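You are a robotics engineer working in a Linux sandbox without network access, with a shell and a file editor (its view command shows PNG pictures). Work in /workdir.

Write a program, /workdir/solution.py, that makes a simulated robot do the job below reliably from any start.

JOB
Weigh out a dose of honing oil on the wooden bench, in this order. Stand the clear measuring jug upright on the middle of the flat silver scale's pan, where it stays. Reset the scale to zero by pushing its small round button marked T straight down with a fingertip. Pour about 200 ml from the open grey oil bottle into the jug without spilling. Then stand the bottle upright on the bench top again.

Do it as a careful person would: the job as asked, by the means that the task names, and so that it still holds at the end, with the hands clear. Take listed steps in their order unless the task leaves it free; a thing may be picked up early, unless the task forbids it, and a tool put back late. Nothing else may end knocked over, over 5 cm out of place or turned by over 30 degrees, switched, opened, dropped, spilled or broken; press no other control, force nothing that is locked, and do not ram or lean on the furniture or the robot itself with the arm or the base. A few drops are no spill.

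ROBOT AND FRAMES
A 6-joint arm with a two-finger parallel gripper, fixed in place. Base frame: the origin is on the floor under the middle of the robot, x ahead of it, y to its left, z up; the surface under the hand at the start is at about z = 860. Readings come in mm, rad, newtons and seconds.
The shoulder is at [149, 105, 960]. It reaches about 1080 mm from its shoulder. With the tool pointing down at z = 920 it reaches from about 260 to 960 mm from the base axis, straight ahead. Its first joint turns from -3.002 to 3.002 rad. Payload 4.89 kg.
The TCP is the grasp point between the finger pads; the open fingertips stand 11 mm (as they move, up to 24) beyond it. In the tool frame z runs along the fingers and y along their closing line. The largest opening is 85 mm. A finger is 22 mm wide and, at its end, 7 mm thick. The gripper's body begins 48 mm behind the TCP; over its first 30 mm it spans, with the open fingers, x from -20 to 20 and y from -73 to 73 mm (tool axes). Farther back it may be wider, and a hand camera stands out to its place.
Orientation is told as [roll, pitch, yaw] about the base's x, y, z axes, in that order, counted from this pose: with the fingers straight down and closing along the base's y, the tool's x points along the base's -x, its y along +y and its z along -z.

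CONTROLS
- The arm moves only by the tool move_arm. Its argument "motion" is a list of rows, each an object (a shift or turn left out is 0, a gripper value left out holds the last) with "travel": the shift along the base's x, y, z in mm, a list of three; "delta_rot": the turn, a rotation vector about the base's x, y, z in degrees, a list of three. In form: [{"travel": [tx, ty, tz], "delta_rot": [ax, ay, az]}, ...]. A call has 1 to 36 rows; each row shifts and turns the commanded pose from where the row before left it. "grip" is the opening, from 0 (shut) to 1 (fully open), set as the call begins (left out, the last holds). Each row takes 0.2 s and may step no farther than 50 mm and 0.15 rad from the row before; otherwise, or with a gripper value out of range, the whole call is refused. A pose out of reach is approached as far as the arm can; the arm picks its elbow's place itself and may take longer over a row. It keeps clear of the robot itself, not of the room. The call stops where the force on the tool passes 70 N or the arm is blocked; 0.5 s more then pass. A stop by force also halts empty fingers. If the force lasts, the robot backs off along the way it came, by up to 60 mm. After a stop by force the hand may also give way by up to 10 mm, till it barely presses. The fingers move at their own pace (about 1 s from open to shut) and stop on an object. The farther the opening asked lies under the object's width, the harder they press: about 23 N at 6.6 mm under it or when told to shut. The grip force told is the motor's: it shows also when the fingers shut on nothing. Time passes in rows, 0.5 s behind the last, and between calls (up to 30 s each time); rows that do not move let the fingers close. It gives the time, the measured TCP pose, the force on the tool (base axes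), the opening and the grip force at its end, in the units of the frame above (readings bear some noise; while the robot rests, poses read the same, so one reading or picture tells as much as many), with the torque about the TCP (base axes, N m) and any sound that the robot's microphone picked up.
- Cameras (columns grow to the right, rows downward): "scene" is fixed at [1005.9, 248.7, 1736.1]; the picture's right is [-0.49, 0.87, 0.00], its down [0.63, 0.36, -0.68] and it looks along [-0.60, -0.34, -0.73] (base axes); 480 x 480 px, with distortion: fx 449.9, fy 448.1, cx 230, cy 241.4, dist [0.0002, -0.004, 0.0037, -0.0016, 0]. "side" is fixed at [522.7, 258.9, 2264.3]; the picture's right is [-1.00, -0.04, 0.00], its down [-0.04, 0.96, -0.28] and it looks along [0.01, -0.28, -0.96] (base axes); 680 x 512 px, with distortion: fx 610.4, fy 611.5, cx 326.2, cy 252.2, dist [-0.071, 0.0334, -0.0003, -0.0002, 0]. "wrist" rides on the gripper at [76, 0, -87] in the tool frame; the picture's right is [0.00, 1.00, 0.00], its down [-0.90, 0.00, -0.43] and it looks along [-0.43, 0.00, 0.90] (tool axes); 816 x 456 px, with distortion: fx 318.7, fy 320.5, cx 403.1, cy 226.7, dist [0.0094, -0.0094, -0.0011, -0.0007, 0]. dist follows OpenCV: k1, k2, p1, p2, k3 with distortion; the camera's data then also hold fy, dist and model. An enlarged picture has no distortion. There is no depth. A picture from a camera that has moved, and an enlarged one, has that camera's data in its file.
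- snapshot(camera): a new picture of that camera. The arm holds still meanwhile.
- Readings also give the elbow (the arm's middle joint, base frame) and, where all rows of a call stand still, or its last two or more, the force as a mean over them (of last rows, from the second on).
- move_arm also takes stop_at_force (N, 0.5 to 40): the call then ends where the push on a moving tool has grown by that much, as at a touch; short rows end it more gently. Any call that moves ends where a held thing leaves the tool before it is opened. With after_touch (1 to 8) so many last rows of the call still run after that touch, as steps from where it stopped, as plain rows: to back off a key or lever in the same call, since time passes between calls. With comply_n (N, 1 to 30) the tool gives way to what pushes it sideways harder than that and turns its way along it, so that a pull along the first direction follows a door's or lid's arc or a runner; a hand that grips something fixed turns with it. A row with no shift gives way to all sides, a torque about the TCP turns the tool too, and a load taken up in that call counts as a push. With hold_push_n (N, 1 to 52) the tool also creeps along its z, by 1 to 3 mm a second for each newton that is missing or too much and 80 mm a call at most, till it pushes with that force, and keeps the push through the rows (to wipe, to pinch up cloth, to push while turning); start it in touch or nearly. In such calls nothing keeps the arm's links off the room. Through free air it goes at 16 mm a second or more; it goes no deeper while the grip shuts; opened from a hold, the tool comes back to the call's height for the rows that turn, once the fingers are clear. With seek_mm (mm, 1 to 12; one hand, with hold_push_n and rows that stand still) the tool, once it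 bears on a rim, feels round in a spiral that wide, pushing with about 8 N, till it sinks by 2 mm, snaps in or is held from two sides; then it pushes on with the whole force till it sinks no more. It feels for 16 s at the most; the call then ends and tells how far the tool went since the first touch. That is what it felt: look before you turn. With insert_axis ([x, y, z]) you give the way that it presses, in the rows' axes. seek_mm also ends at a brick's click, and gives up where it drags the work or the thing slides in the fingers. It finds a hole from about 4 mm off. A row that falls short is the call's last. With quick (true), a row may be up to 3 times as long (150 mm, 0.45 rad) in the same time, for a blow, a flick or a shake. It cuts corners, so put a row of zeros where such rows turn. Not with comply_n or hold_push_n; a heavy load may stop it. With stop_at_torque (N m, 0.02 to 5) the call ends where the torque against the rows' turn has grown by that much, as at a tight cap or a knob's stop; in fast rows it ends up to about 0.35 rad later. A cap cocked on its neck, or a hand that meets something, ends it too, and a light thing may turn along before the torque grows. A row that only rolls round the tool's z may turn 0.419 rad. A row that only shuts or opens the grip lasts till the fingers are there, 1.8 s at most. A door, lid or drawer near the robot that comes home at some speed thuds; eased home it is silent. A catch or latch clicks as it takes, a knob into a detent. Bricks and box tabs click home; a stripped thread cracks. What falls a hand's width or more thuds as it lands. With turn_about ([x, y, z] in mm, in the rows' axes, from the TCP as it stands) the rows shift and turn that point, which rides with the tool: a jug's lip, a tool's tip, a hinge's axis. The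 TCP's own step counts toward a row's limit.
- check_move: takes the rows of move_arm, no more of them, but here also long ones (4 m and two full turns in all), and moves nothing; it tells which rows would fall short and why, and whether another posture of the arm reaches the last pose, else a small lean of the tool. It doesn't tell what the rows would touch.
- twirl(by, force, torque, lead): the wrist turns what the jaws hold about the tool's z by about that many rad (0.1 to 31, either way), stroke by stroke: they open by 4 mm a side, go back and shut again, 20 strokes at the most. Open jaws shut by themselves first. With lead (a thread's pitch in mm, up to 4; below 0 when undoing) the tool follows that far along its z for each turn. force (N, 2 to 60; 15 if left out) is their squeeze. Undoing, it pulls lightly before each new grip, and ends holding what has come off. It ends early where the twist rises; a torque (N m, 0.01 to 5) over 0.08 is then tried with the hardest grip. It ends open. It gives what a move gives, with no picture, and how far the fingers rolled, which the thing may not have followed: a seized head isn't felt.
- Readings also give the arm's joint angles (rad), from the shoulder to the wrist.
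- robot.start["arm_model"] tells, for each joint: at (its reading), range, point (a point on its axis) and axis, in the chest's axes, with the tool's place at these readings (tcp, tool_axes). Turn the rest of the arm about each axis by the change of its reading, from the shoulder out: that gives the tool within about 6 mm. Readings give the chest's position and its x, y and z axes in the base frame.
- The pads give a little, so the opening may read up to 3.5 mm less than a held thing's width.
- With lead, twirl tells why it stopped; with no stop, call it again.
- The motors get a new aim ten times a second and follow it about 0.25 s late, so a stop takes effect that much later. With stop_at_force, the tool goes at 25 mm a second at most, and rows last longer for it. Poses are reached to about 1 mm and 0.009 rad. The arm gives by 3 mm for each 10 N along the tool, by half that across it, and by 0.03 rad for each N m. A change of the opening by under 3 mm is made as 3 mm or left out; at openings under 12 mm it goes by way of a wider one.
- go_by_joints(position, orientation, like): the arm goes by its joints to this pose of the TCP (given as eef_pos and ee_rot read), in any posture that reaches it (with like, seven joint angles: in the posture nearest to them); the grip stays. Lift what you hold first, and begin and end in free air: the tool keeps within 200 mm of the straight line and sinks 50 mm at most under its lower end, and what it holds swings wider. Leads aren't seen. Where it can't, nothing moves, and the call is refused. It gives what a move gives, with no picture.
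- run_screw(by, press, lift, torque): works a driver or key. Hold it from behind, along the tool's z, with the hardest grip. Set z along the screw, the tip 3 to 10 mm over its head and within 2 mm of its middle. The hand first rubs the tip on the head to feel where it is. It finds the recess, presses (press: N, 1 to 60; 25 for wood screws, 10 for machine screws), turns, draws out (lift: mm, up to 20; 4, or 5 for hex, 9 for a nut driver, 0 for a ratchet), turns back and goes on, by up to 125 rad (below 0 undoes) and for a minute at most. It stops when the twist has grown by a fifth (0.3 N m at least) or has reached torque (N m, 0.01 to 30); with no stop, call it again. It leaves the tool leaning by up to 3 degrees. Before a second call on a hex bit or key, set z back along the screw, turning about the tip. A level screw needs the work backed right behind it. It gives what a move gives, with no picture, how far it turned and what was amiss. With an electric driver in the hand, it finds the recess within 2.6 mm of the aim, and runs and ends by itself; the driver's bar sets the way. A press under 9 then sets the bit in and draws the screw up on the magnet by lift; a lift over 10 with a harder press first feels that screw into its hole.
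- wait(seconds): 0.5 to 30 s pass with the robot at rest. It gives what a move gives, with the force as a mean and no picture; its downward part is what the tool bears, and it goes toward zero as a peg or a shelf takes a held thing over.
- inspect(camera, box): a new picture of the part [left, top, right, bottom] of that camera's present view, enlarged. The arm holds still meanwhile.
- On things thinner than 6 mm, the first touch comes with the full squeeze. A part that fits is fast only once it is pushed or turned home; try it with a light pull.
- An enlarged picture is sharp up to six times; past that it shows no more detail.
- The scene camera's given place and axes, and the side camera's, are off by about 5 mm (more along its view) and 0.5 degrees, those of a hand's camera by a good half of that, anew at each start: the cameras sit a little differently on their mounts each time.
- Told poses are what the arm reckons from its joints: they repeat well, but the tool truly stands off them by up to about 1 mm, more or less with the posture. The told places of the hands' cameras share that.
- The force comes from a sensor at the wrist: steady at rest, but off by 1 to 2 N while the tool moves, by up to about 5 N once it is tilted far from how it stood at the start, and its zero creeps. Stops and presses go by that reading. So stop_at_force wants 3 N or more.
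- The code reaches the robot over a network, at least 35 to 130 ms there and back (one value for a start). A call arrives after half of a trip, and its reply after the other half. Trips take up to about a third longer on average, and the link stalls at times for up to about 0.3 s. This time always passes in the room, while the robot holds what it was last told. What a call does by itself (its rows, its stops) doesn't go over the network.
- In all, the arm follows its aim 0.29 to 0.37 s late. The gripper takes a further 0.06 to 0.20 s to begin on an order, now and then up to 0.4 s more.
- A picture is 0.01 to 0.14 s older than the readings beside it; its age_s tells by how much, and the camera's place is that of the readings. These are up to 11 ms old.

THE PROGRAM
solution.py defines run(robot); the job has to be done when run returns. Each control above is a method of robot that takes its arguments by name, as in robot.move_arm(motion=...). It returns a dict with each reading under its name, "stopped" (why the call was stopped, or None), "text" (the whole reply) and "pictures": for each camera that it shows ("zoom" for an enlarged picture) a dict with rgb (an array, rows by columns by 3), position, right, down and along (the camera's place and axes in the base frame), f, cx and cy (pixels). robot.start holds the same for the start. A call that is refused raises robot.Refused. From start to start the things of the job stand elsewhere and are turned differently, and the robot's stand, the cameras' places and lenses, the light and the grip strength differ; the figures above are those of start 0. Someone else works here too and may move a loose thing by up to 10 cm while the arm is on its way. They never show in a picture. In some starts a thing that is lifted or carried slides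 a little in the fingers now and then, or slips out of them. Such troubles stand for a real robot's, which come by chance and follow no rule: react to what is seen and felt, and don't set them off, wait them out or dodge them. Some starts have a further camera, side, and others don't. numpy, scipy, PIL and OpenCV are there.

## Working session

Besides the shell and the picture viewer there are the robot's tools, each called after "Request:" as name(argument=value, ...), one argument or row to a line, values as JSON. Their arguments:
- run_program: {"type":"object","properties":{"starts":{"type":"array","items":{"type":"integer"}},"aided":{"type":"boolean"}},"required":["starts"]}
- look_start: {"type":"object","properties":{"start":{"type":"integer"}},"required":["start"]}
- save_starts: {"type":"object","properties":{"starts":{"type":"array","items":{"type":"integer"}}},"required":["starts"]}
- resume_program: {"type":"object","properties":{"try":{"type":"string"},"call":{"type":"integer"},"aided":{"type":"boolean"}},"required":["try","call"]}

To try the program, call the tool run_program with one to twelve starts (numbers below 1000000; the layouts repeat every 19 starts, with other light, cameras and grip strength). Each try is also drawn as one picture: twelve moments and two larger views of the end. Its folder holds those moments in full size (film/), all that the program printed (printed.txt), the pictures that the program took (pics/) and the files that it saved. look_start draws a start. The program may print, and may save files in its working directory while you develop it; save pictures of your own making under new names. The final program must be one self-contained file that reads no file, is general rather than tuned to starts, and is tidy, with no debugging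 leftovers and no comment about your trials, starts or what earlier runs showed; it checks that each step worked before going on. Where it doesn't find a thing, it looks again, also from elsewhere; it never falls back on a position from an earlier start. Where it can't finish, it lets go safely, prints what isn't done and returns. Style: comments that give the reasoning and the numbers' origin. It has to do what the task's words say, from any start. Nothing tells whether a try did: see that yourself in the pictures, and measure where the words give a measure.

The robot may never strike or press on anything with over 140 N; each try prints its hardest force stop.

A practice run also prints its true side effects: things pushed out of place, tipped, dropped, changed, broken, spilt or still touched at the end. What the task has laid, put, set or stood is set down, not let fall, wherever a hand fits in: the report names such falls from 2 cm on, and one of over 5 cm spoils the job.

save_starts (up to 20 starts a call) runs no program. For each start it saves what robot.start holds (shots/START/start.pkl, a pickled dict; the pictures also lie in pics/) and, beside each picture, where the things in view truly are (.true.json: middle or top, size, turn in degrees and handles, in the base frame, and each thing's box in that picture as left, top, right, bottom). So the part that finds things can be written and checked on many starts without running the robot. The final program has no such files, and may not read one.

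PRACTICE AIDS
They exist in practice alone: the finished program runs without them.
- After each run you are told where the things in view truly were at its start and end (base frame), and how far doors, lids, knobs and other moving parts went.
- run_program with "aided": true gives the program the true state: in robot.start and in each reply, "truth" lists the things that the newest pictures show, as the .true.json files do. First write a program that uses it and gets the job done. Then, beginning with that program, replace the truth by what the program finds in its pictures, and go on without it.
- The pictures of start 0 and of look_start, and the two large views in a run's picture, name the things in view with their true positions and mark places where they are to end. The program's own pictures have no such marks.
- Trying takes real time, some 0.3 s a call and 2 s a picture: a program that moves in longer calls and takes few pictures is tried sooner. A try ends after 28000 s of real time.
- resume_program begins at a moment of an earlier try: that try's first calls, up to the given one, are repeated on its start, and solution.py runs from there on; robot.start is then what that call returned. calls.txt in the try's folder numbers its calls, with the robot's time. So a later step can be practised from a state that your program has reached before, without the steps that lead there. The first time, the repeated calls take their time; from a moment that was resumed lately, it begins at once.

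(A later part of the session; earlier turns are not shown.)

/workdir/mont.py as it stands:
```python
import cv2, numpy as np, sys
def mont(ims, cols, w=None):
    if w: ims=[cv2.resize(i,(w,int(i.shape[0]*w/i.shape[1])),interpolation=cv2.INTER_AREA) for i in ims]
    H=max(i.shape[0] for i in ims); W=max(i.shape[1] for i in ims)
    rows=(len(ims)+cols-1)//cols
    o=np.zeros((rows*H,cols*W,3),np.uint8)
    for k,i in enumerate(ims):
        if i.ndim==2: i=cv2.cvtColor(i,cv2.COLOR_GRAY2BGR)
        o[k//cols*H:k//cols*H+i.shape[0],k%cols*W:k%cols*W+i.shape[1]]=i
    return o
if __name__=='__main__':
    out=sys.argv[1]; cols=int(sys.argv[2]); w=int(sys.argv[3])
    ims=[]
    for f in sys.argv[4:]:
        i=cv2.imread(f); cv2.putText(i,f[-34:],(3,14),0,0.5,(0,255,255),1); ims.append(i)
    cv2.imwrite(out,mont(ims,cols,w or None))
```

View /workdir/v/a.png

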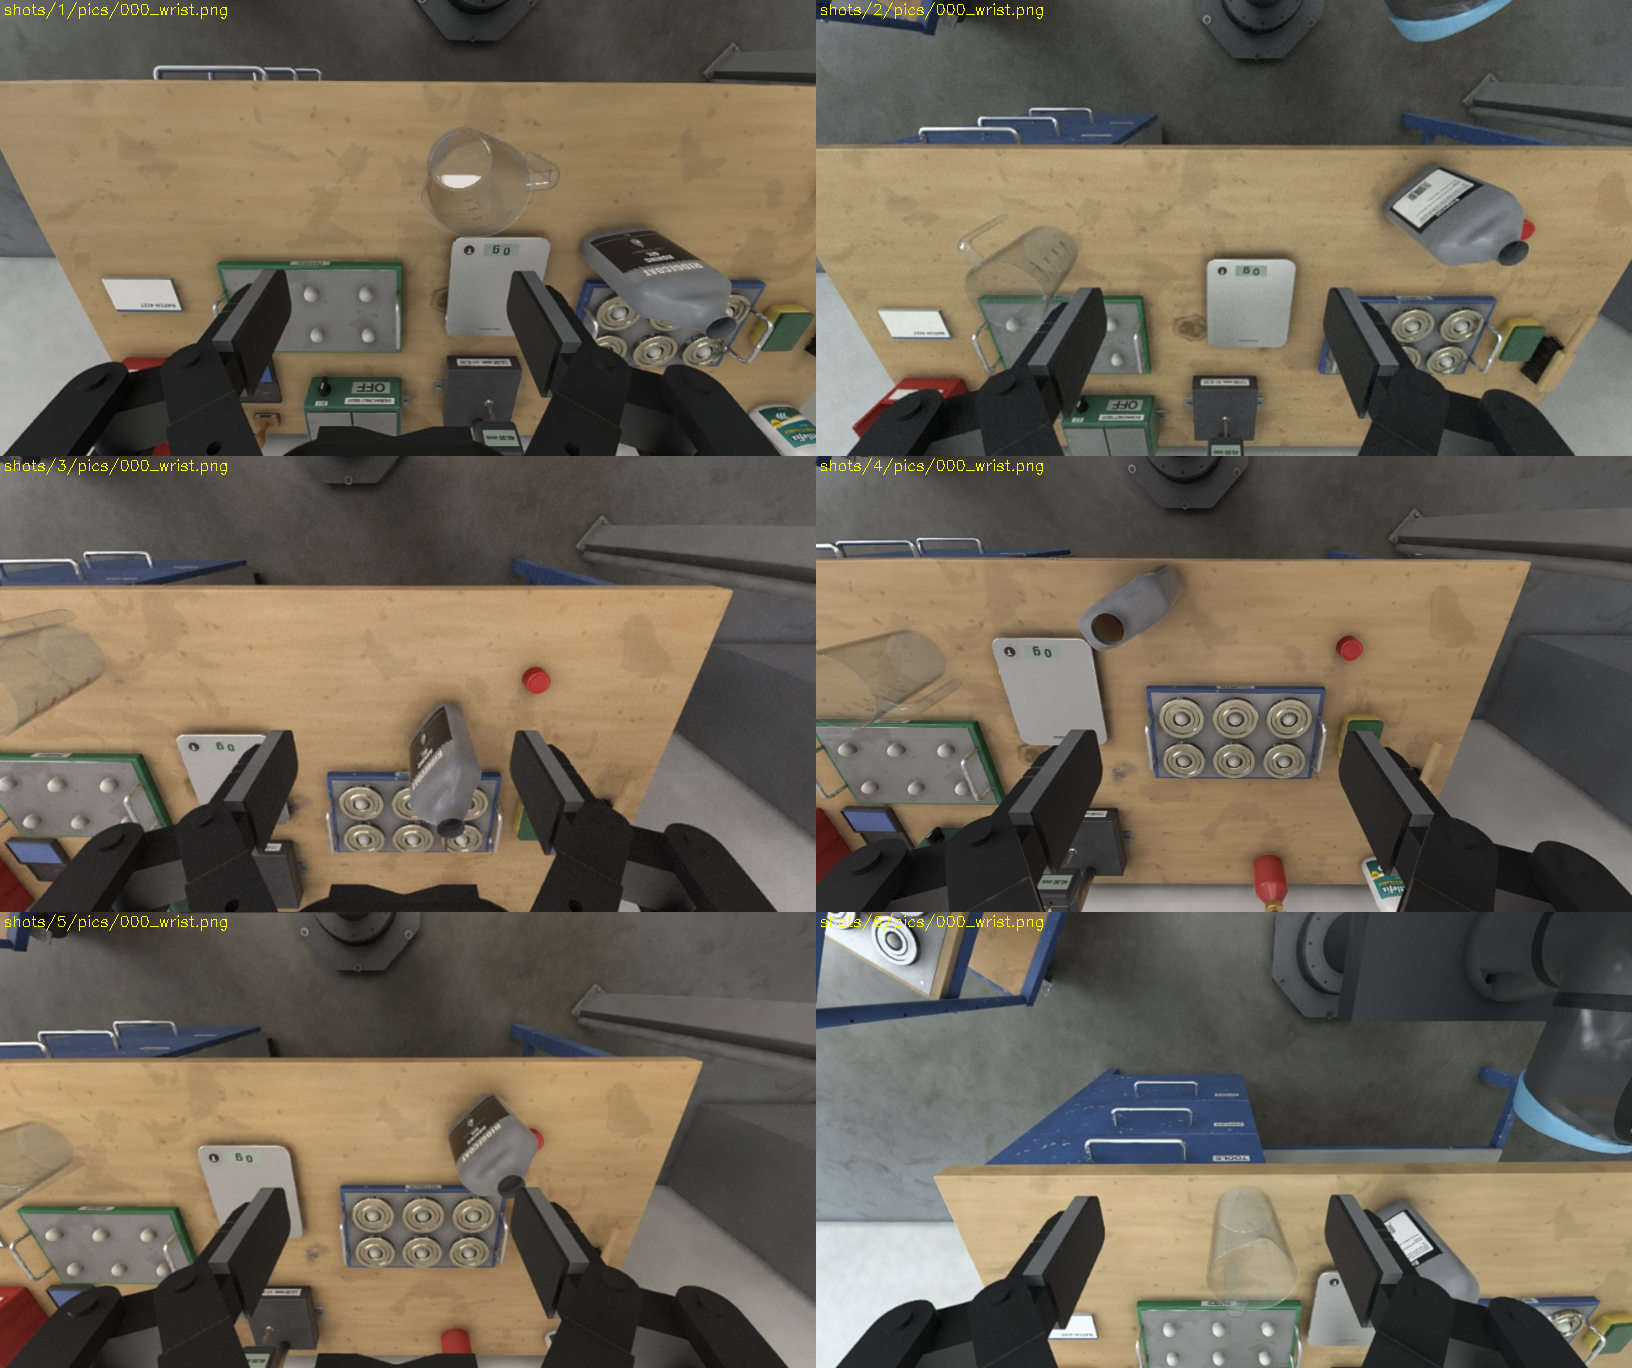

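View /workdir/v/b.png

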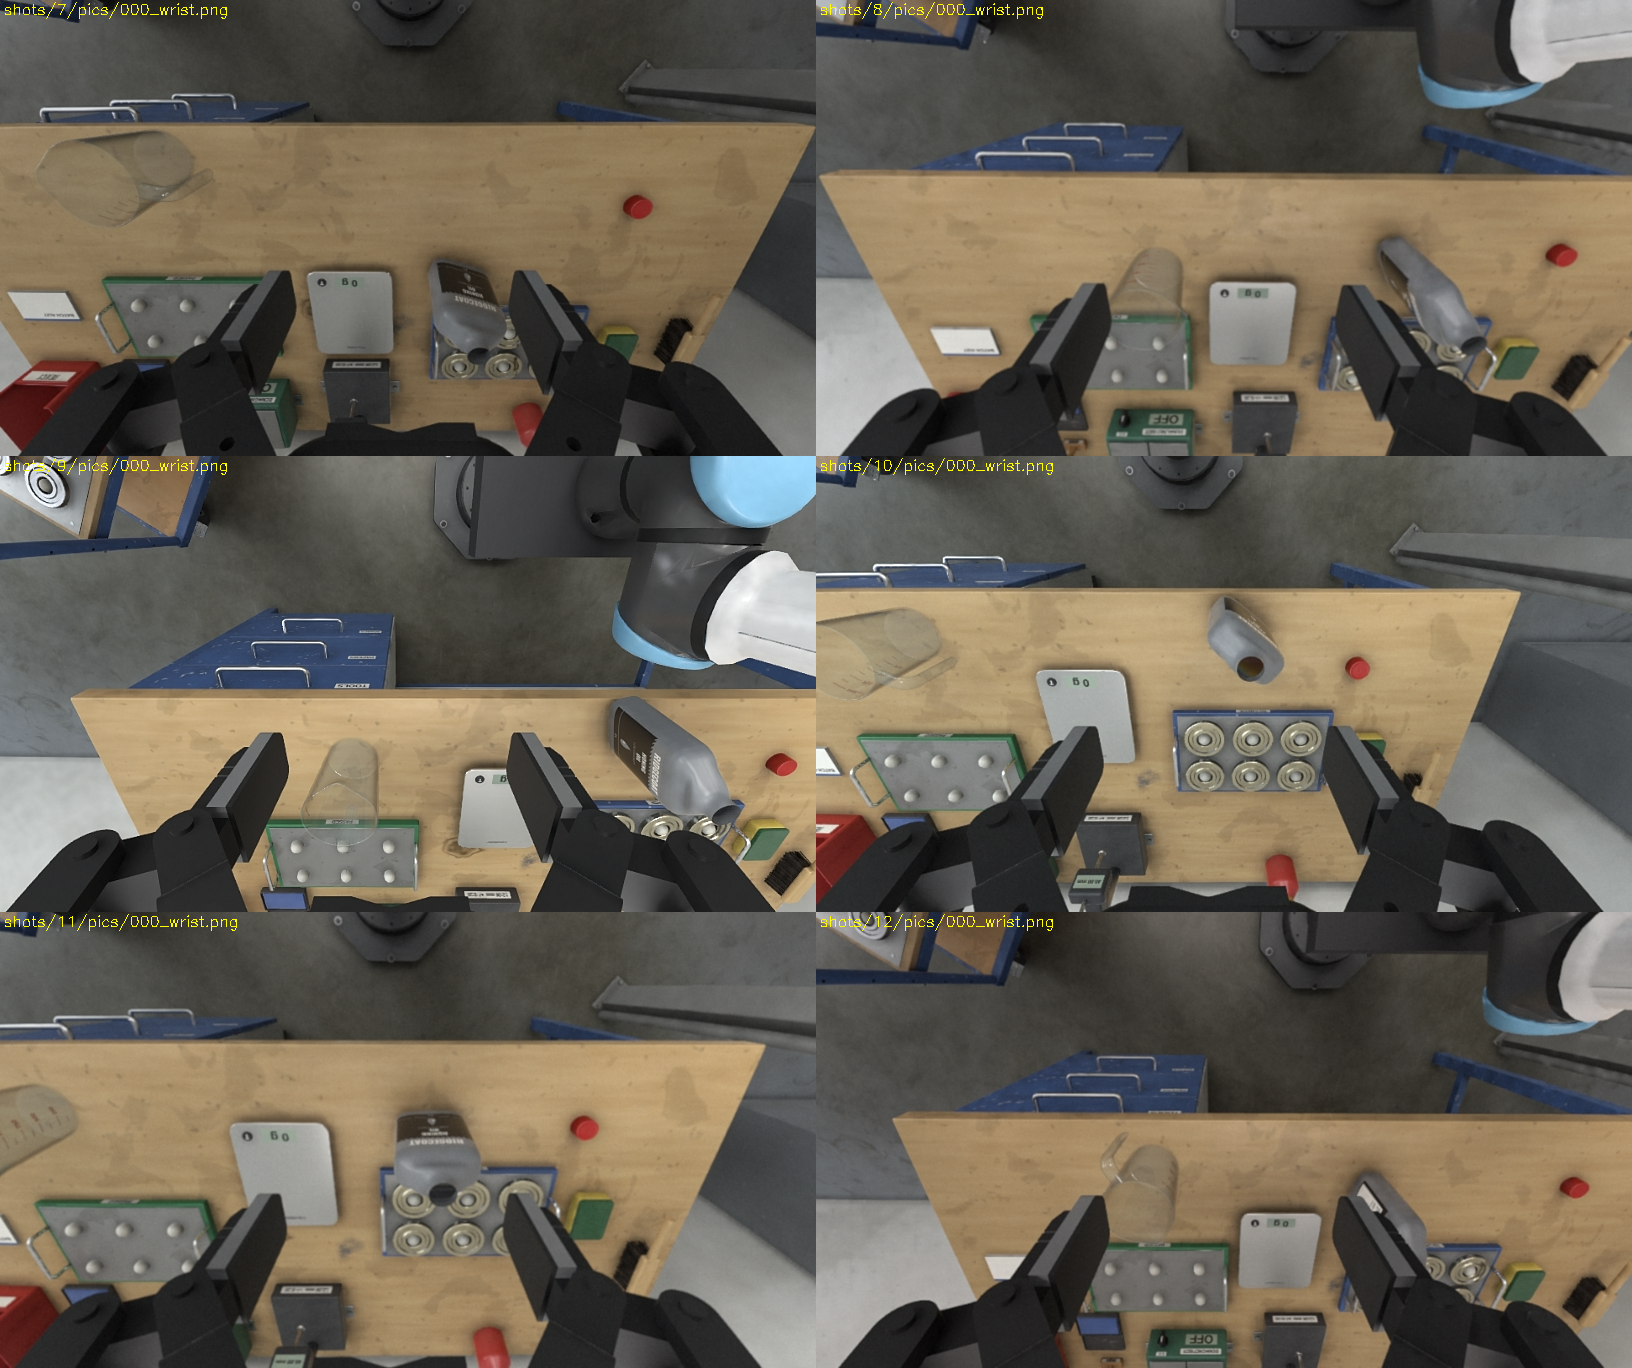

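View /workdir/v/c.png

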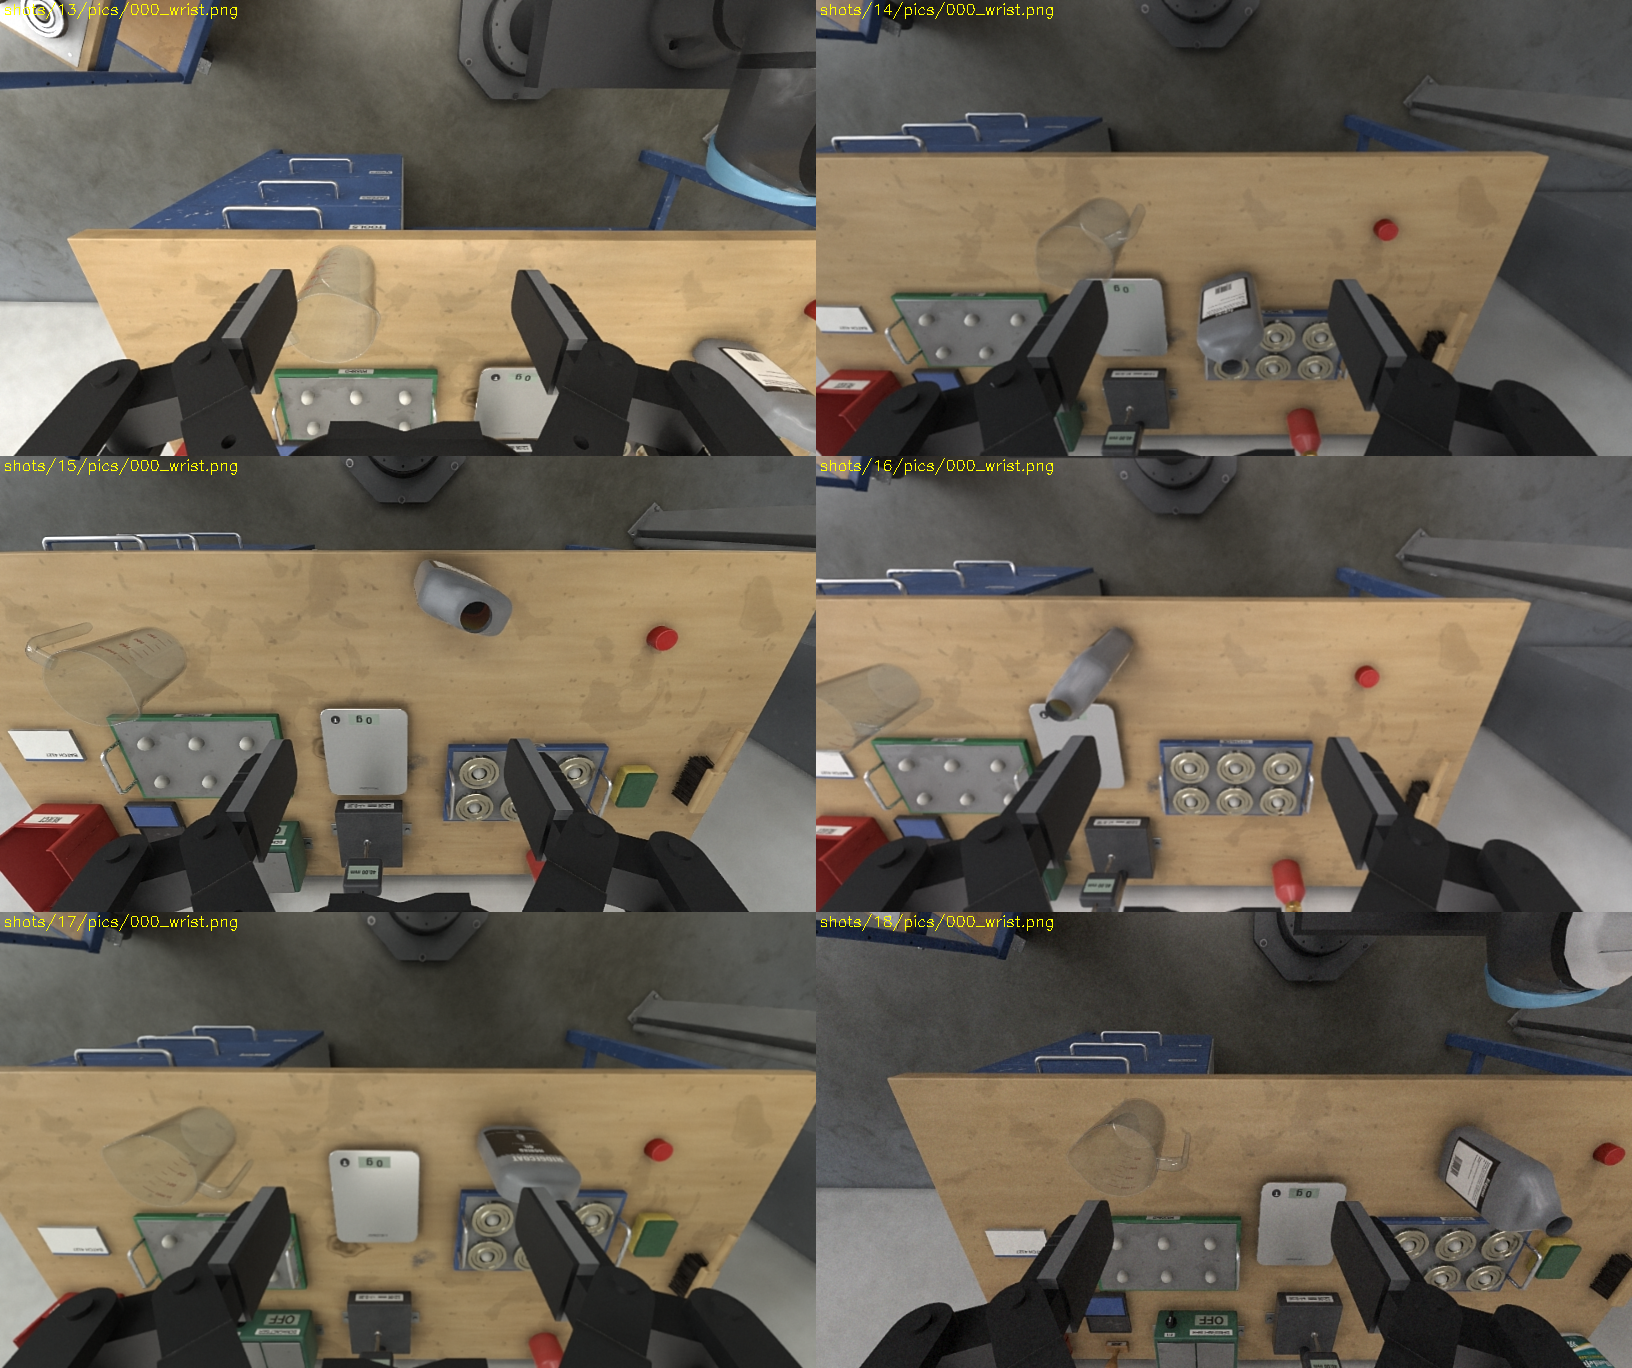

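View /workdir/v/d.png

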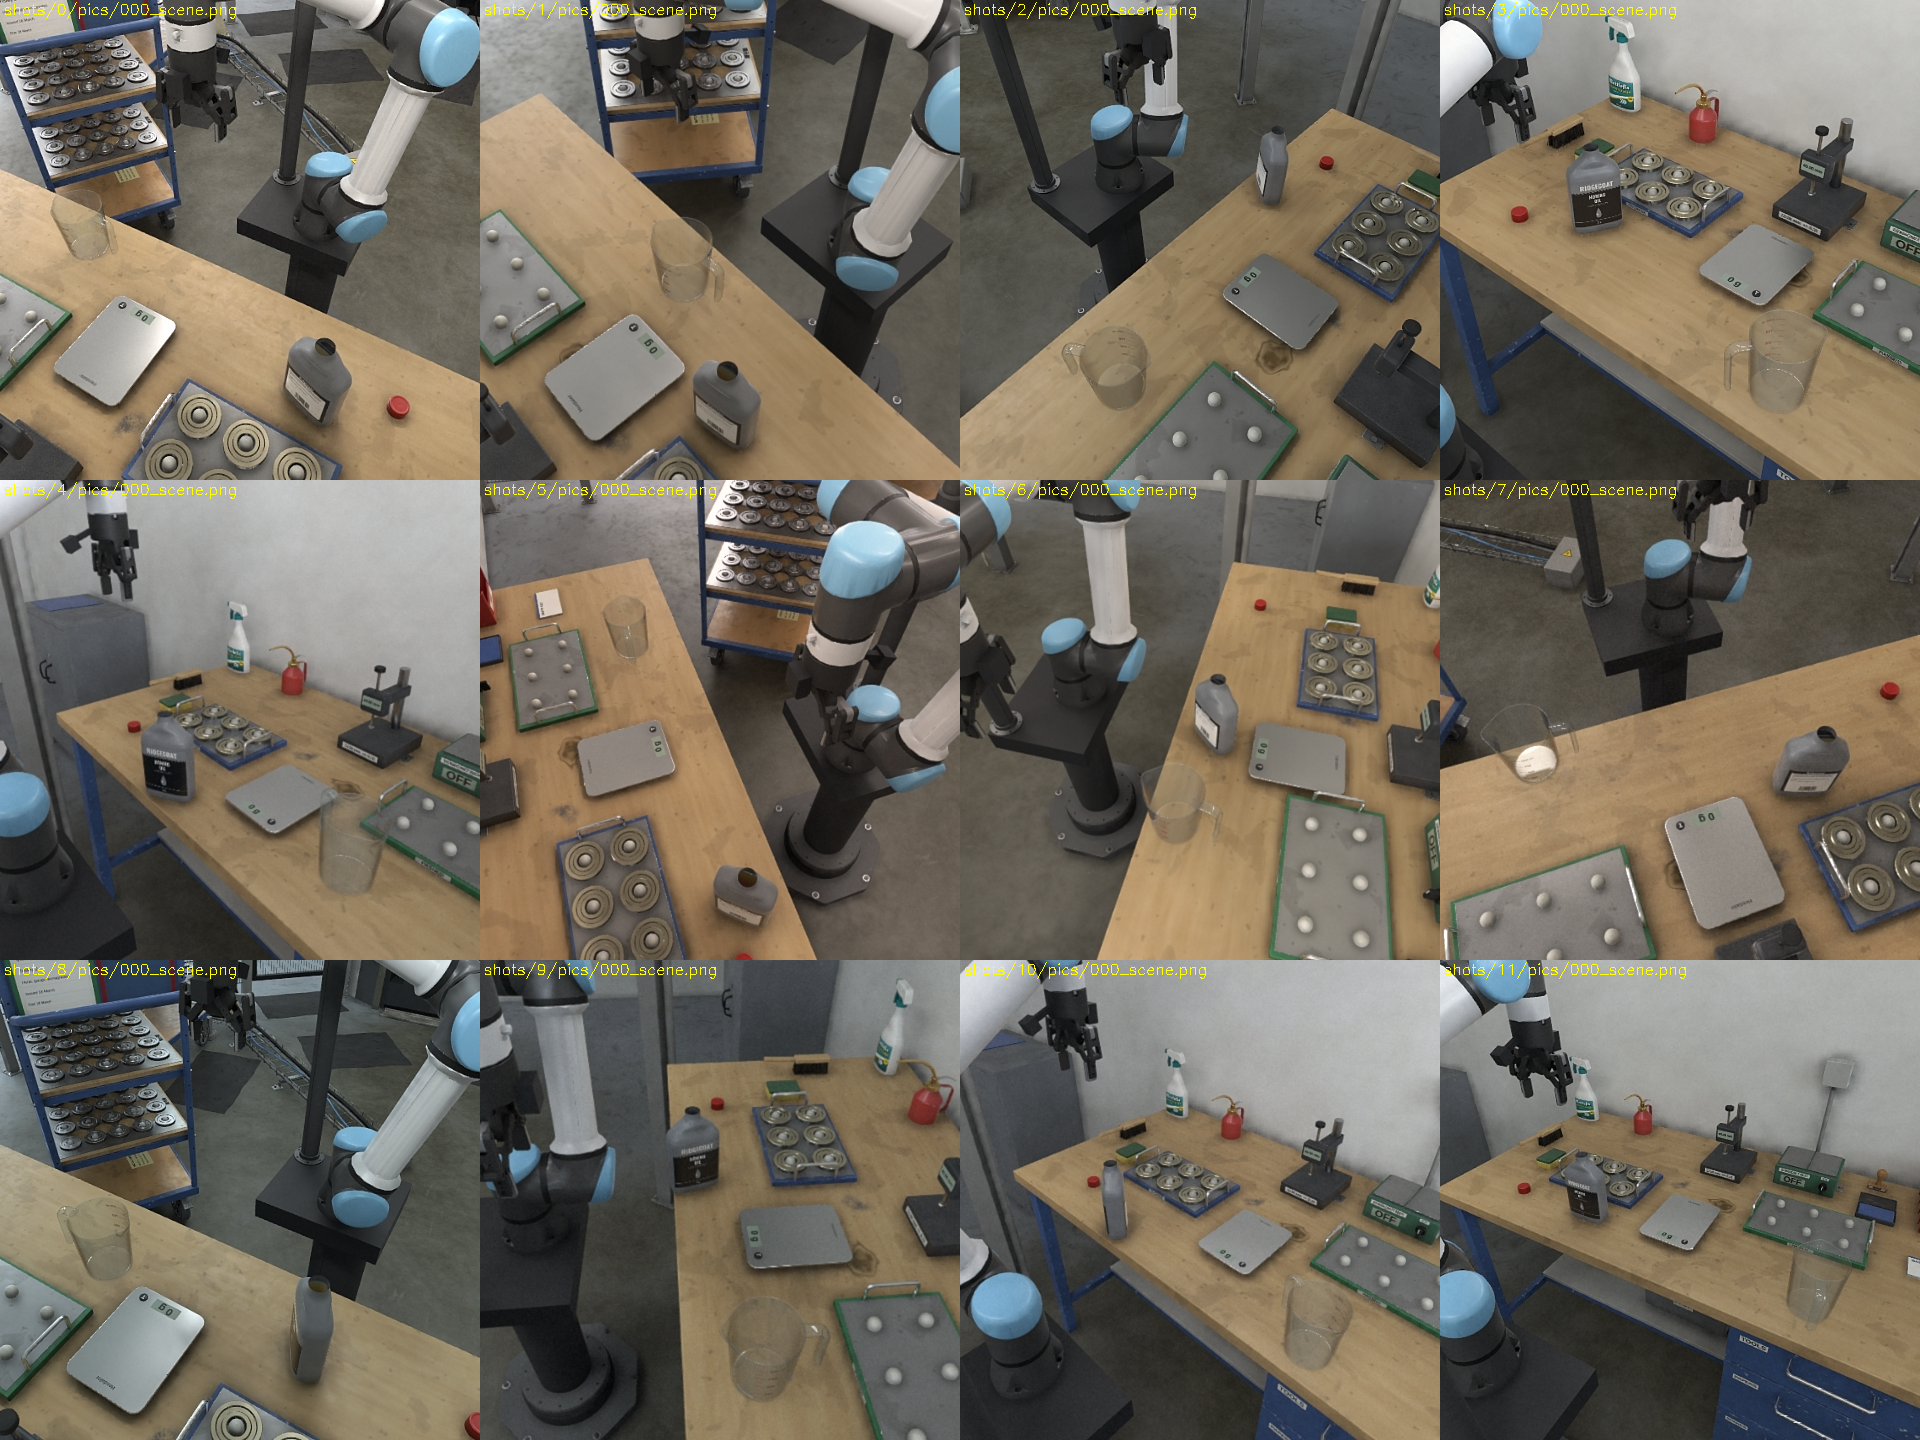

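```bash
cd /workdir; cat > devlib.py <<'E'
import numpy as np, pickle, time
from scipy.spatial.transform import Rotation as Rot
R0=np.diag([-1.,1,-1])
def rot(v): return Rot.from_rotvec(v).as_matrix()
def Rz(d): return rot([0,0,np.radians(d)])
def Ry(d): return rot([0,np.radians(d),0])
def Rx(d): return rot([np.radians(d),0,0])
class Arm:
    def __init__(s,robot):
        s.r=robot; s.last=robot.start; s.n=0
    @property
    def p(s): return np.array(s.last['eef_pos'],float)
    @property
    def R(s): return Rot.from_euler('xyz',s.last['ee_rot']).as_matrix()@R0
    def show(s,tag=''):
        l=s.last
        print(tag,'t',l['time_s'],l['eef_pos'],l['ee_rot'],'F',l['wrist_force'],'M',l['moment'],'gap',l['finger_gap'],l['finger_force'],l['stopped'],l.get('joint angles'),list(l.get('pictures',{})))
    def call(s,**k):
        s.last=s.r.move_arm(**k); return s.last
    def go(s,p,R=None,step=40,astep=0.12,**k):
        R=s.R if R is None else R
        d=np.array(p,float)-s.p; w=Rot.from_matrix(R@s.R.T).as_rotvec()
        n=int(max(1,np.ceil(np.linalg.norm(d)/step),np.ceil(np.linalg.norm(w)/astep)))
        rows=[dict(travel=(d/n).tolist(),delta_rot=np.degrees(w/n).tolist())]*n
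        for i in range(0,n,36):
            s.call(motion=rows[i:i+36],**k)
            if s.last['stopped']: break
        return s.last
    def grip(s,g):
        return s.call(motion=[{}],grip=g)
def truth(r):
    t=r['truth']
    if isinstance(t,dict): t=t.get('things',t)
    return {x['name']:x for x in t}
def save(name,o): pickle.dump(o,open(name+'.pkl','wb'))
E
cat > solution.py <<'E'
import sys,os,time
print(os.getcwd(), __file__, sys.path[:3])
sys.path.insert(0,'/workdir')
from devlib import *
def run(robot):
    print([m for m in dir(robot) if not m.startswith('__')])
    print(robot.start['truth'])
    a=Arm(robot); T=truth(robot.start)
    t=time.time()
    r=a.go(a.p+[20,0,0]); print(time.time()-t); print(r['text']); print(r.keys())
    t=time.time(); r=robot.snapshot(camera='wrist'); print(time.time()-t, r['text'], r.keys())
    t=time.time(); r=robot.inspect(camera='wrist',box=[300,200,440,340]); print(time.time()-t, r['text'], {k:(v if k!='rgb' else v.shape) for k,v in r['pictures']['zoom'].items()})
    t=time.time(); r=robot.inspect(camera='scene',box=[100,280,180,340]); print(time.time()-t, r['text'], {k:(v if k!='rgb' else v.shape) for k,v in r['pictures']['zoom'].items()})
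    t=time.time(); r=robot.inspect(camera='wrist',box=[0,0,816,456]); print(time.time()-t, r['text'], {k:(v if k!='rgb' else v.shape) for k,v in r['pictures']['zoom'].items()})
    t=time.time(); r=robot.wait(seconds=1); print(time.time()-t, r['text'], r['wrist_force'])
    t=time.time(); r=robot.check_move(motion=[dict(travel=[100,0,0]),dict(travel=[700,0,0])]); print(time.time()-t, r)
E
```

```text
(no output)
```

Request:
run_program(
  starts=[0],
  aided=true,
)

```text
start 0: the program ran to its end; ended at 4 s after 7 calls; force stops 0; side effects: none; picture: runs/002_start0/film.png
truly, at the start (base frame, mm): measuring jug middle [503.0, -449.0, 932.0], turned 89.0 degrees; parts scale pan top [718.0, -206.0, 878.0], turned -90.0 degrees; parts scale tare button middle [614.0, -261.0, 879.0], slid to -0.0 (shut 0.0, open 2.0); honing oil bottle middle [600.0, 195.0, 971.0], turned -109.0 degrees; checking bench top top [790.0, -180.0, 860.0], turned 90.0 degrees
truly, at the end (base frame, mm): measuring jug middle [503.0, -449.0, 932.0], turned 89.0 degrees; parts scale pan top [718.0, -206.0, 878.0], turned -90.0 degrees; parts scale tare button middle [614.0, -261.0, 879.0], slid to -0.0 (shut 0.0, open 2.0); honing oil bottle middle [600.0, 195.0, 971.0], turned -109.0 degrees; checking bench top top [790.0, -180.0, 860.0], turned 90.0 degrees
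truly, parts that move: parts scale tare button slides from 0 (shut) to 2 (open) mm: -0 at the start, -0 to -0 on the way, -0 at the end
8788452148 3.25 times; it has an f, cx and cy of its own {'position': array([ 383.2, -145. , 1373.1]), 'right': array([-0.0023,  1.    ,  0.0016]), 'down': array([0.9025, 0.0015, 0.4305]), 'along': array([ 0.4305,  0.0024, -0.9025]), 'f': 1036.0, 'cx': 515.3, 'cy': 86.0, 'age_s': 0.092, 'rgb': (453, 816, 3)}
0.4411945343017578 6.01 times; it has an f, cx and cy of its own {'position': array([1005.9,  248.7, 1736.1]), 'right': array([-0.4947,  0.8691,  0.    ]), 'down': array([ 0.6334,  0.3605, -0.6847]), 'along': array([-0.5951, -0.3387, -0.7288]), 'f': 2703.9, 'cx': 779.4, 'cy': -172.7, 'age_s': 0.089, 'rgb': (480, 480, 3)}
0.6059246063232422 0.97 times; it has an f, cx and cy of its own {'position': array([ 383.2, -145. , 1373.1]), 'right': array([-0.0022,  1.    ,  0.0016]), 'down': array([0.9026, 0.0014, 0.4305]), 'along': array([ 0.4305,  0.0024, -0.9026]), 'f': 308.2, 'cx': 400.8, 'cy': 223.5, 'age_s': 0.096, 'rgb': (453, 816, 3)}
1.0248661041259766 time_s: 3.5
eef_pos: [459.4, -144.8, 1286.9]
ee_rot: [0.002, -0.002, 0.002]
wrist_force: [0.1, -0.1, -0.1]
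mean force: [0.1, -0.33, -0.31]
moment: [-0.01, 0.01, -0.04]
finger_gap: 85.1
finger_force: 0.1
joint angles: [-0.67, -0.141, 0.0, 1.323, 1.182, 1.569, -0.672]
elbow: [18.0, 43.0, 1381.0]
chest position: [-0.0, 0.1, 960.0]
chest axes: [[1.0, 0.0, 0.0], [0.0, 1.0, 0.0], [0.0, 0.0, 1.0]] [0.1, -0.1, -0.1]
0.20984125137329102 {'stopped': None, 'text': 'would fall short: row 2 (row 2: joint 3 at its end (1 is at the shoulder); short by 513.0 mm and 0.0 rad; no clear posture reaches the last pose from here)', 'would fall short': 'row 2 (row 2: joint 3 at its end (1 is at the shoulder); short by 513.0 mm and 0.0 rad; no clear posture reaches the last pose from here)', 'truth': [{'name': 'measuring jug', 'centre': [503.0, -449.0, 932.0], 'size': [173.0, 120.0, 145.0], 'yaw': 89.0, 'tilt': 0, 'foot_top_z': [860.0, 1005.0], 'handles': [[504.0, -369.0, 940.0]]}, {'name': 'parts scale pan', 'top': [718.0, -206.0, 878.0], 'size': [146.0, 140.0], 'yaw': -90.0}, {'name': 'parts scale tare button', 'centre': [614.0, -261.0, 879.0], 'handles': [[614.0, -261.0, 881.0]], 'moves': 'slides', 'axis': [0.0, 0.0, -1.0], 'now': -0.0, 'shut_open': [0.0, 2.0]}, {'name': 'honing oil bottle', 'centre': [600.0, 195.0, 971.0], 'size': [117.0, 58.0, 223.0], 'yaw': -109.0, 'tilt': 0, 'foot_top_z': [860.0, 1083.0]}, {'name': 'checking bench top', 'top': [790.0, -180.0, 860.0], 'size': [1560.0, 760.0], 'yaw': 90.0}], 'pictures': {}}
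```

```bash
cd /workdir; ls -R runs/002_start0 | head -40; cut -c1-700 runs/002_start0/printed.txt | head -40; cat runs/002_start0/calls.txt
```

```text
runs/002_start0:
calls.txt
film
film.png
pics
printed.txt
solution.py

runs/002_start0/film:
00_0s.png
01_0s.png
02_0s.png
03_0s.png
04_0s.png
05_0s.png
06_4s.png
07_4s.png
08_4s.png
09_4s.png
10_4s.png
11_4s.png

runs/002_start0/pics:
000_scene.json
000_scene.png
000_side.json
000_side.png
000_wrist.json
000_wrist.png
002_wrist.json
002_wrist.png
003_zoom.json
003_zoom.png
004_zoom.json
004_zoom.png
005_zoom.json
005_zoom.png
['Refused', '_answer', '_n', 'start']
[{'name': 'measuring jug', 'centre': [503.0, -449.0, 932.0], 'size': [173.0, 120.0, 145.0], 'yaw': 89.0, 'tilt': 0, 'foot_top_z': [860.0, 1005.0], 'handles': [[504.0, -369.0, 940.0]]}, {'name': 'parts scale pan', 'top': [718.0, -206.0, 878.0], 'size': [146.0, 140.0], 'yaw': -90.0}, {'name': 'parts scale tare button', 'centre': [614.0, -261.0, 879.0], 'handles': [[614.0, -261.0, 881.0]], 'moves': 'slides', 'axis': [0.0, 0.0, -1.0], 'now': -0.0, 'shut_open': [0.0, 2.0]}, {'name': 'honing oil bottle', 'centre': [600.0, 195.0, 971.0], 'size': [117.0, 58.0, 223.0], 'yaw': -109.0, 'tilt': 0, 'foot_top_z': [860.0, 1083.0]}, {'name': 'checking bench top', 'top': [790.0, -180.0, 860.0], 'size': [1560
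1.312206506729126
time_s: 1.6
eef_pos: [459.4, -144.8, 1286.9]
ee_rot: [0.002, -0.002, 0.002]
wrist_force: [0.3, -0.2, -0.3]
moment: [-0.02, 0.01, -0.02]
finger_gap: 85.1
finger_force: 0.0
joint angles: [-0.67, -0.141, 0.0, 1.323, 1.183, 1.569, -0.672]
elbow: [18.0, 43.0, 1381.0]
joints allow a turn about the tool's z of: [3.665, -2.269]
chest position: [-0.0, 0.1, 960.0]
chest axes: [[1.0, 0.0, 0.0], [0.0, 1.0, 0.0], [0.0, 0.0, 1.0]]
dict_keys(['stopped', 'text', 'time_s', 'eef_pos', 'ee_rot', 'wrist_force', 'moment', 'finger_gap', 'finger_force', 'joint angles', 'elbow', "joints allow a turn about the tool's z of", 'chest position', 'chest axes', 'truth', 'pictures'])
0.8082149028778076 taken dict_keys(['stopped', 'text', 'taken', 'truth', 'pictures'])
0.6652898788452148 3.25 times; it has an f, cx and cy of its own {'position': array([ 383.2, -145. , 1373.1]), 'right': array([-0.0023,  1.    ,  0.0016]), 'down': array([0.9025, 0.0015, 0.4305]), 'along': array([ 0.4305,  0.0024, -0.9025]), 'f': 1036.0, 'cx': 515.3, 'cy': 86.0, 'age_s': 0.092, 'rgb': (453, 816, 3)}
0.4411945343017578 6.01 times; it has an f, cx and cy of its own {'position': array([1005.9,  248.7, 1736.1]), 'right': array([-0.4947,  0.8691,  0.    ]), 'down': array([ 0.6334,  0.3605, -0.6847]), 'along': array([-0.5951, -0.3387, -0.7288]), 'f': 2703.9, 'cx': 779.4, 'cy': -172.7, 'age_s': 0.089, 'rgb': (480, 480, 3)}
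0.6059246063232422 0.97 times; it has an f, cx and cy of its own {'position': array([ 383.2, -145. , 1373.1]), 'right': array([-0.0022,  1.    ,  0.0016]), 'down': array([0.9026, 0.0014, 0.4305]), 'along': array([ 0.4305,  0.0024, -0.9026]), 'f': 308.2, 'cx': 400.8, 'cy': 223.5, 'age_s': 0.096, 'rgb': (453, 816, 3)}
1.0248661041259766 time_s: 3.5
eef_pos: [459.4, -144.8, 1286.9]
ee_rot: [0.002, -0.002, 0.002]
wrist_force: [0.1, -0.1, -0.1]
mean force: [0.1, -0.33, -0.31]
moment: [-0.01, 0.01, -0.04]
finger_gap: 85.1
finger_force: 0.1
joint angles: [-0.67, -0.141, 0.0, 1.323, 1.182, 1.569, -0.672]
elbow: [18.0, 43.0, 1381.0]
chest position: [-0.0, 0.1, 960.0]
chest axes: [[1.0, 0.0, 0.0], [0.0, 1.0, 0.0], [0.0, 0.0, 1.0]] [0.1, -0.1, -0.1]
0.20984125137329102 {'stopped': None, 'text': 'would fall short: row 2 (row 2: joint 3 at its end (1 is at the shoulder); short by 513.0 mm and 0.0 rad; no clear posture reaches the last pose from here)', 'would fall short': 'row 2 (row 2: joint 3 at its end (1 is at the shoulder); short by 513.0 mm and 0.0 rad; no clear posture reaches the last pose from here)', 'truth': [{'name': 'measuring jug', 'centre': [503.0, -449.0, 932.0], 'size': [173.0, 120.0, 145.0], 'yaw': 89.0, 'tilt': 0, 'foot_top_z': [860.0, 1005.0], 'handles': [[504.0, -369.0, 940.0]]}, {'name': 'parts scale pan', 'top': [718.0, -206.0, 878.0], 'size': [146.0, 140.0], 'yaw': -90.0}, {'name': 'parts scale tare button', 'centr
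1 1.6 s move_arm
2 1.6 s snapshot
3 1.7 s inspect
4 1.8 s inspect
5 1.9 s inspect
6 3.5 s wait
7 3.5 s check_move
```

```bash
cd /workdir; cat >> devlib.py <<'E'
CAMP=np.array([76.,0,-87])
def look(a,target,dist,pitch,yaw,**k):
    """camera looks at target from dist; pitch 0 = straight down, 90 = level; yaw = heading"""
    R=Rz(yaw)@Ry(25.5-pitch)@R0
    al=R@np.array([-0.4305,0,0.9026])
    cam=np.array(target,float)-dist*al
    return a.go(cam-R@CAMP,R,**k)
def proj(pic,P):
    d=np.asarray(P,float)-pic['position']
    z=d@pic['along']
    return np.stack([pic['cx']+pic['f']*(d@pic['right'])/z,pic['cy']+pic.get('fy',pic['f'])*(d@pic['down'])/z],-1)
def zoom_at(robot,pic,cam,P,rad):
    c=proj(pic,P); z=(np.array(P)-pic['position'])@pic['along']; h=rad*pic['f']/z
    H,W=pic['rgb'].shape[:2]
    w=h*W/H
    box=[max(0,c[0]-w),max(0,c[1]-h),min(W,c[0]+w),min(H,c[1]+h)]
    return robot.inspect(camera=cam,box=[int(b) for b in box])['pictures']['zoom']
E
cat > solution.py <<'E'
import sys,os,time
sys.path.insert(0,'/workdir')
from devlib import *
def run(robot):
    a=Arm(robot); T=truth(robot.start)
    J=np.array(T['measuring jug']['centre']); B=np.array(T['honing oil bottle']['centre']); S=np.array(T['parts scale pan']['top'])
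    def shot(P,rad):
        p=robot.snapshot(camera='wrist')['pictures']['wrist']; zoom_at(robot,p,'wrist',P,rad)
    look(a,J+[20,0,0],380,0,0); a.show(); shot(J,130)
    look(a,J+[0,0,-30],400,40,0); a.show(); shot(J,130)
    look(a,J+[0,0,-30],330,75,0); a.show(); shot(J,130)
    a.go(a.p+[0,0,250])
    look(a,S+[0,0,0],330,0,0); a.show(); shot(S+[-25,0,0],120); shot(S+[-104,-20,0],35)
    a.go(a.p+[0,0,100])
    look(a,B+[20,0,0],400,0,0); a.show(); shot(B,130)
    look(a,B+[0,0,-30],420,45,-19); a.show(); shot(B,150)
    look(a,B+[0,0,-30],380,75,-19); a.show(); shot(B,150)
    a.go(a.p+[0,0,250])
    look(a,B+[0,0,-30],420,45,71); a.show(); shot(B,150)
    look(a,B+[0,0,-30],400,70,71); a.show(); shot(B,150)
E
```

```text
(no output)
```

Request:
run_program(
  starts=[0],
  aided=true,
)

```text
start 0: the program ran to its end; ended at 25 s after 32 calls; force stops 0; side effects: none; picture: runs/003_start0/film.png
truly, at the start (base frame, mm): measuring jug middle [503.0, -449.0, 932.0], turned 89.0 degrees; parts scale pan top [718.0, -206.0, 878.0], turned -90.0 degrees; parts scale tare button middle [614.0, -261.0, 879.0], slid to -0.0 (shut 0.0, open 2.0); honing oil bottle middle [600.0, 195.0, 971.0], turned -109.0 degrees; checking bench top top [790.0, -180.0, 860.0], turned 90.0 degrees
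truly, at the end (base frame, mm): measuring jug middle [503.0, -449.0, 932.0], turned 89.0 degrees; parts scale pan top [718.0, -206.0, 878.0], turned -90.0 degrees; parts scale tare button middle [614.0, -261.0, 879.0], slid to -0.0 (shut 0.0, open 2.0); honing oil bottle middle [600.0, 195.0, 971.0], turned -109.0 degrees; checking bench top top [790.0, -180.0, 860.0], turned 90.0 degrees; lid middle [530.0, 350.0, 871.0], turned 90.0 degrees; honed gear blank middle [741.0, 229.0, 884.0], turned 90.0 degrees
truly, parts that move: parts scale tare button slides from 0 (shut) to 2 (open) mm: -0 at the start, -0 to -0 on the way, -0 at the end; gauge plunger slides from 0 (shut) to 28 (open) mm: -0 at the start, -0 to -0 on the way, -0 at the end; demagnetiser switch turns from 0 (shut) to 90 (open) degrees: 0 at the start, 0 to 0 on the way, 0 at the end
 t 2.5 [553.7, -449.7, 1200.9] [-0.003, 0.442, 0.0] F [-0.3, -0.9, -1.5] M [0.13, 0.05, -0.09] gap 85.1 0.0 None [-0.824, 0.759, 0.0, 0.33, 0.78, 1.894, -0.775] []
 t 4.6 [341.3, -448.5, 1143.0] [-0.002, -0.253, 0.0] F [0.0, -0.3, 0.5] M [0.06, 0.02, 0.0] gap 85.1 0.1 None [-1.384, -0.024, 0.0, 1.628, 1.653, 1.323, -1.377] []
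 t 6.7 [299.7, -449.3, 989.7] [0.004, -0.859, 0.002] F [1.1, 1.5, 1.8] M [-0.15, 0.27, -0.19] gap 85.1 0.1 None [-1.745, 0.021, 0.0, 2.135, 1.951, 0.731, -1.84] []
 t 12.8 [749.7, -206.1, 1096.1] [0.0, 0.437, -0.002] F [-1.2, -1.2, -1.6] M [0.19, -0.06, -0.08] gap 85.1 0.1 None [-0.419, 1.038, 0.0, 0.059, 0.695, 1.742, -0.382] []
 t 17.0 [666.3, 128.9, 1232.7] [0.002, 0.44, 0.002] F [-1.0, -1.3, -1.4] M [0.14, -0.08, -0.08] gap 85.1 0.1 None [-0.007, 0.845, 0.0, 0.026, 0.431, 1.573, -0.009] []
 t 19.7 [414.6, 258.6, 1181.2] [0.0, -0.34, -0.332] F [1.0, -0.3, 0.2] M [0.02, 0.14, 0.0] gap 85.1 0.0 None [0.456, -0.271, 0.0, 1.801, 1.777, 1.81, 0.757] []
 t 21.5 [361.9, 277.2, 1040.9] [-0.002, -0.864, -0.337] F [0.8, 0.1, 1.3] M [0.07, 0.2, -0.08] gap 85.1 0.1 None [0.829, -0.185, 0.0, 2.356, 2.602, 2.344, 0.988] []
 t 23.9 [362.0, 277.4, 1116.7] [-0.002, -0.862, -0.335] F [0.9, 0.9, 0.6] M [-0.05, 0.1, -0.16] gap 85.1 0.1 None [0.829, -0.293, 0.0, 2.215, 2.353, 2.344, 0.988] []
 t 25.0 [362.1, 277.4, 1116.7] [-0.002, -0.862, -0.335] F [0.6, 0.8, 0.9] M [-0.03, 0.09, -0.13] gap 85.1 0.2 None [0.829, -0.293, 0.0, 2.215, 2.353, 2.344, 0.988] []
```

```bash
cd /workdir; ls runs/003_start0/pics | grep png | tr '\n' ' '; python3 mont.py v/a.png 2 0 $(ls runs/003_start0/pics/*zoom.png | head -8); cat runs/003_start0/calls.txt | tail -12
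```

```text
000_scene.png 000_side.png 000_wrist.png 002_wrist.png 003_zoom.png 005_wrist.png 006_zoom.png 009_wrist.png 010_zoom.png 014_wrist.png 015_zoom.png 016_wrist.png 017_zoom.png 020_wrist.png 021_zoom.png 024_wrist.png 025_zoom.png 027_wrist.png 028_zoom.png 031_wrist.png 032_zoom.png 035_wrist.png 036_zoom.png 21 19.7 s snapshot
22 19.8 s inspect
23 21.5 s move_arm
24 21.6 s snapshot
25 21.7 s inspect
26 23.0 s move_arm
27 23.9 s move_arm
28 24.0 s snapshot
29 24.1 s inspect
30 25.0 s move_arm
31 25.1 s snapshot
32 25.1 s inspect
```

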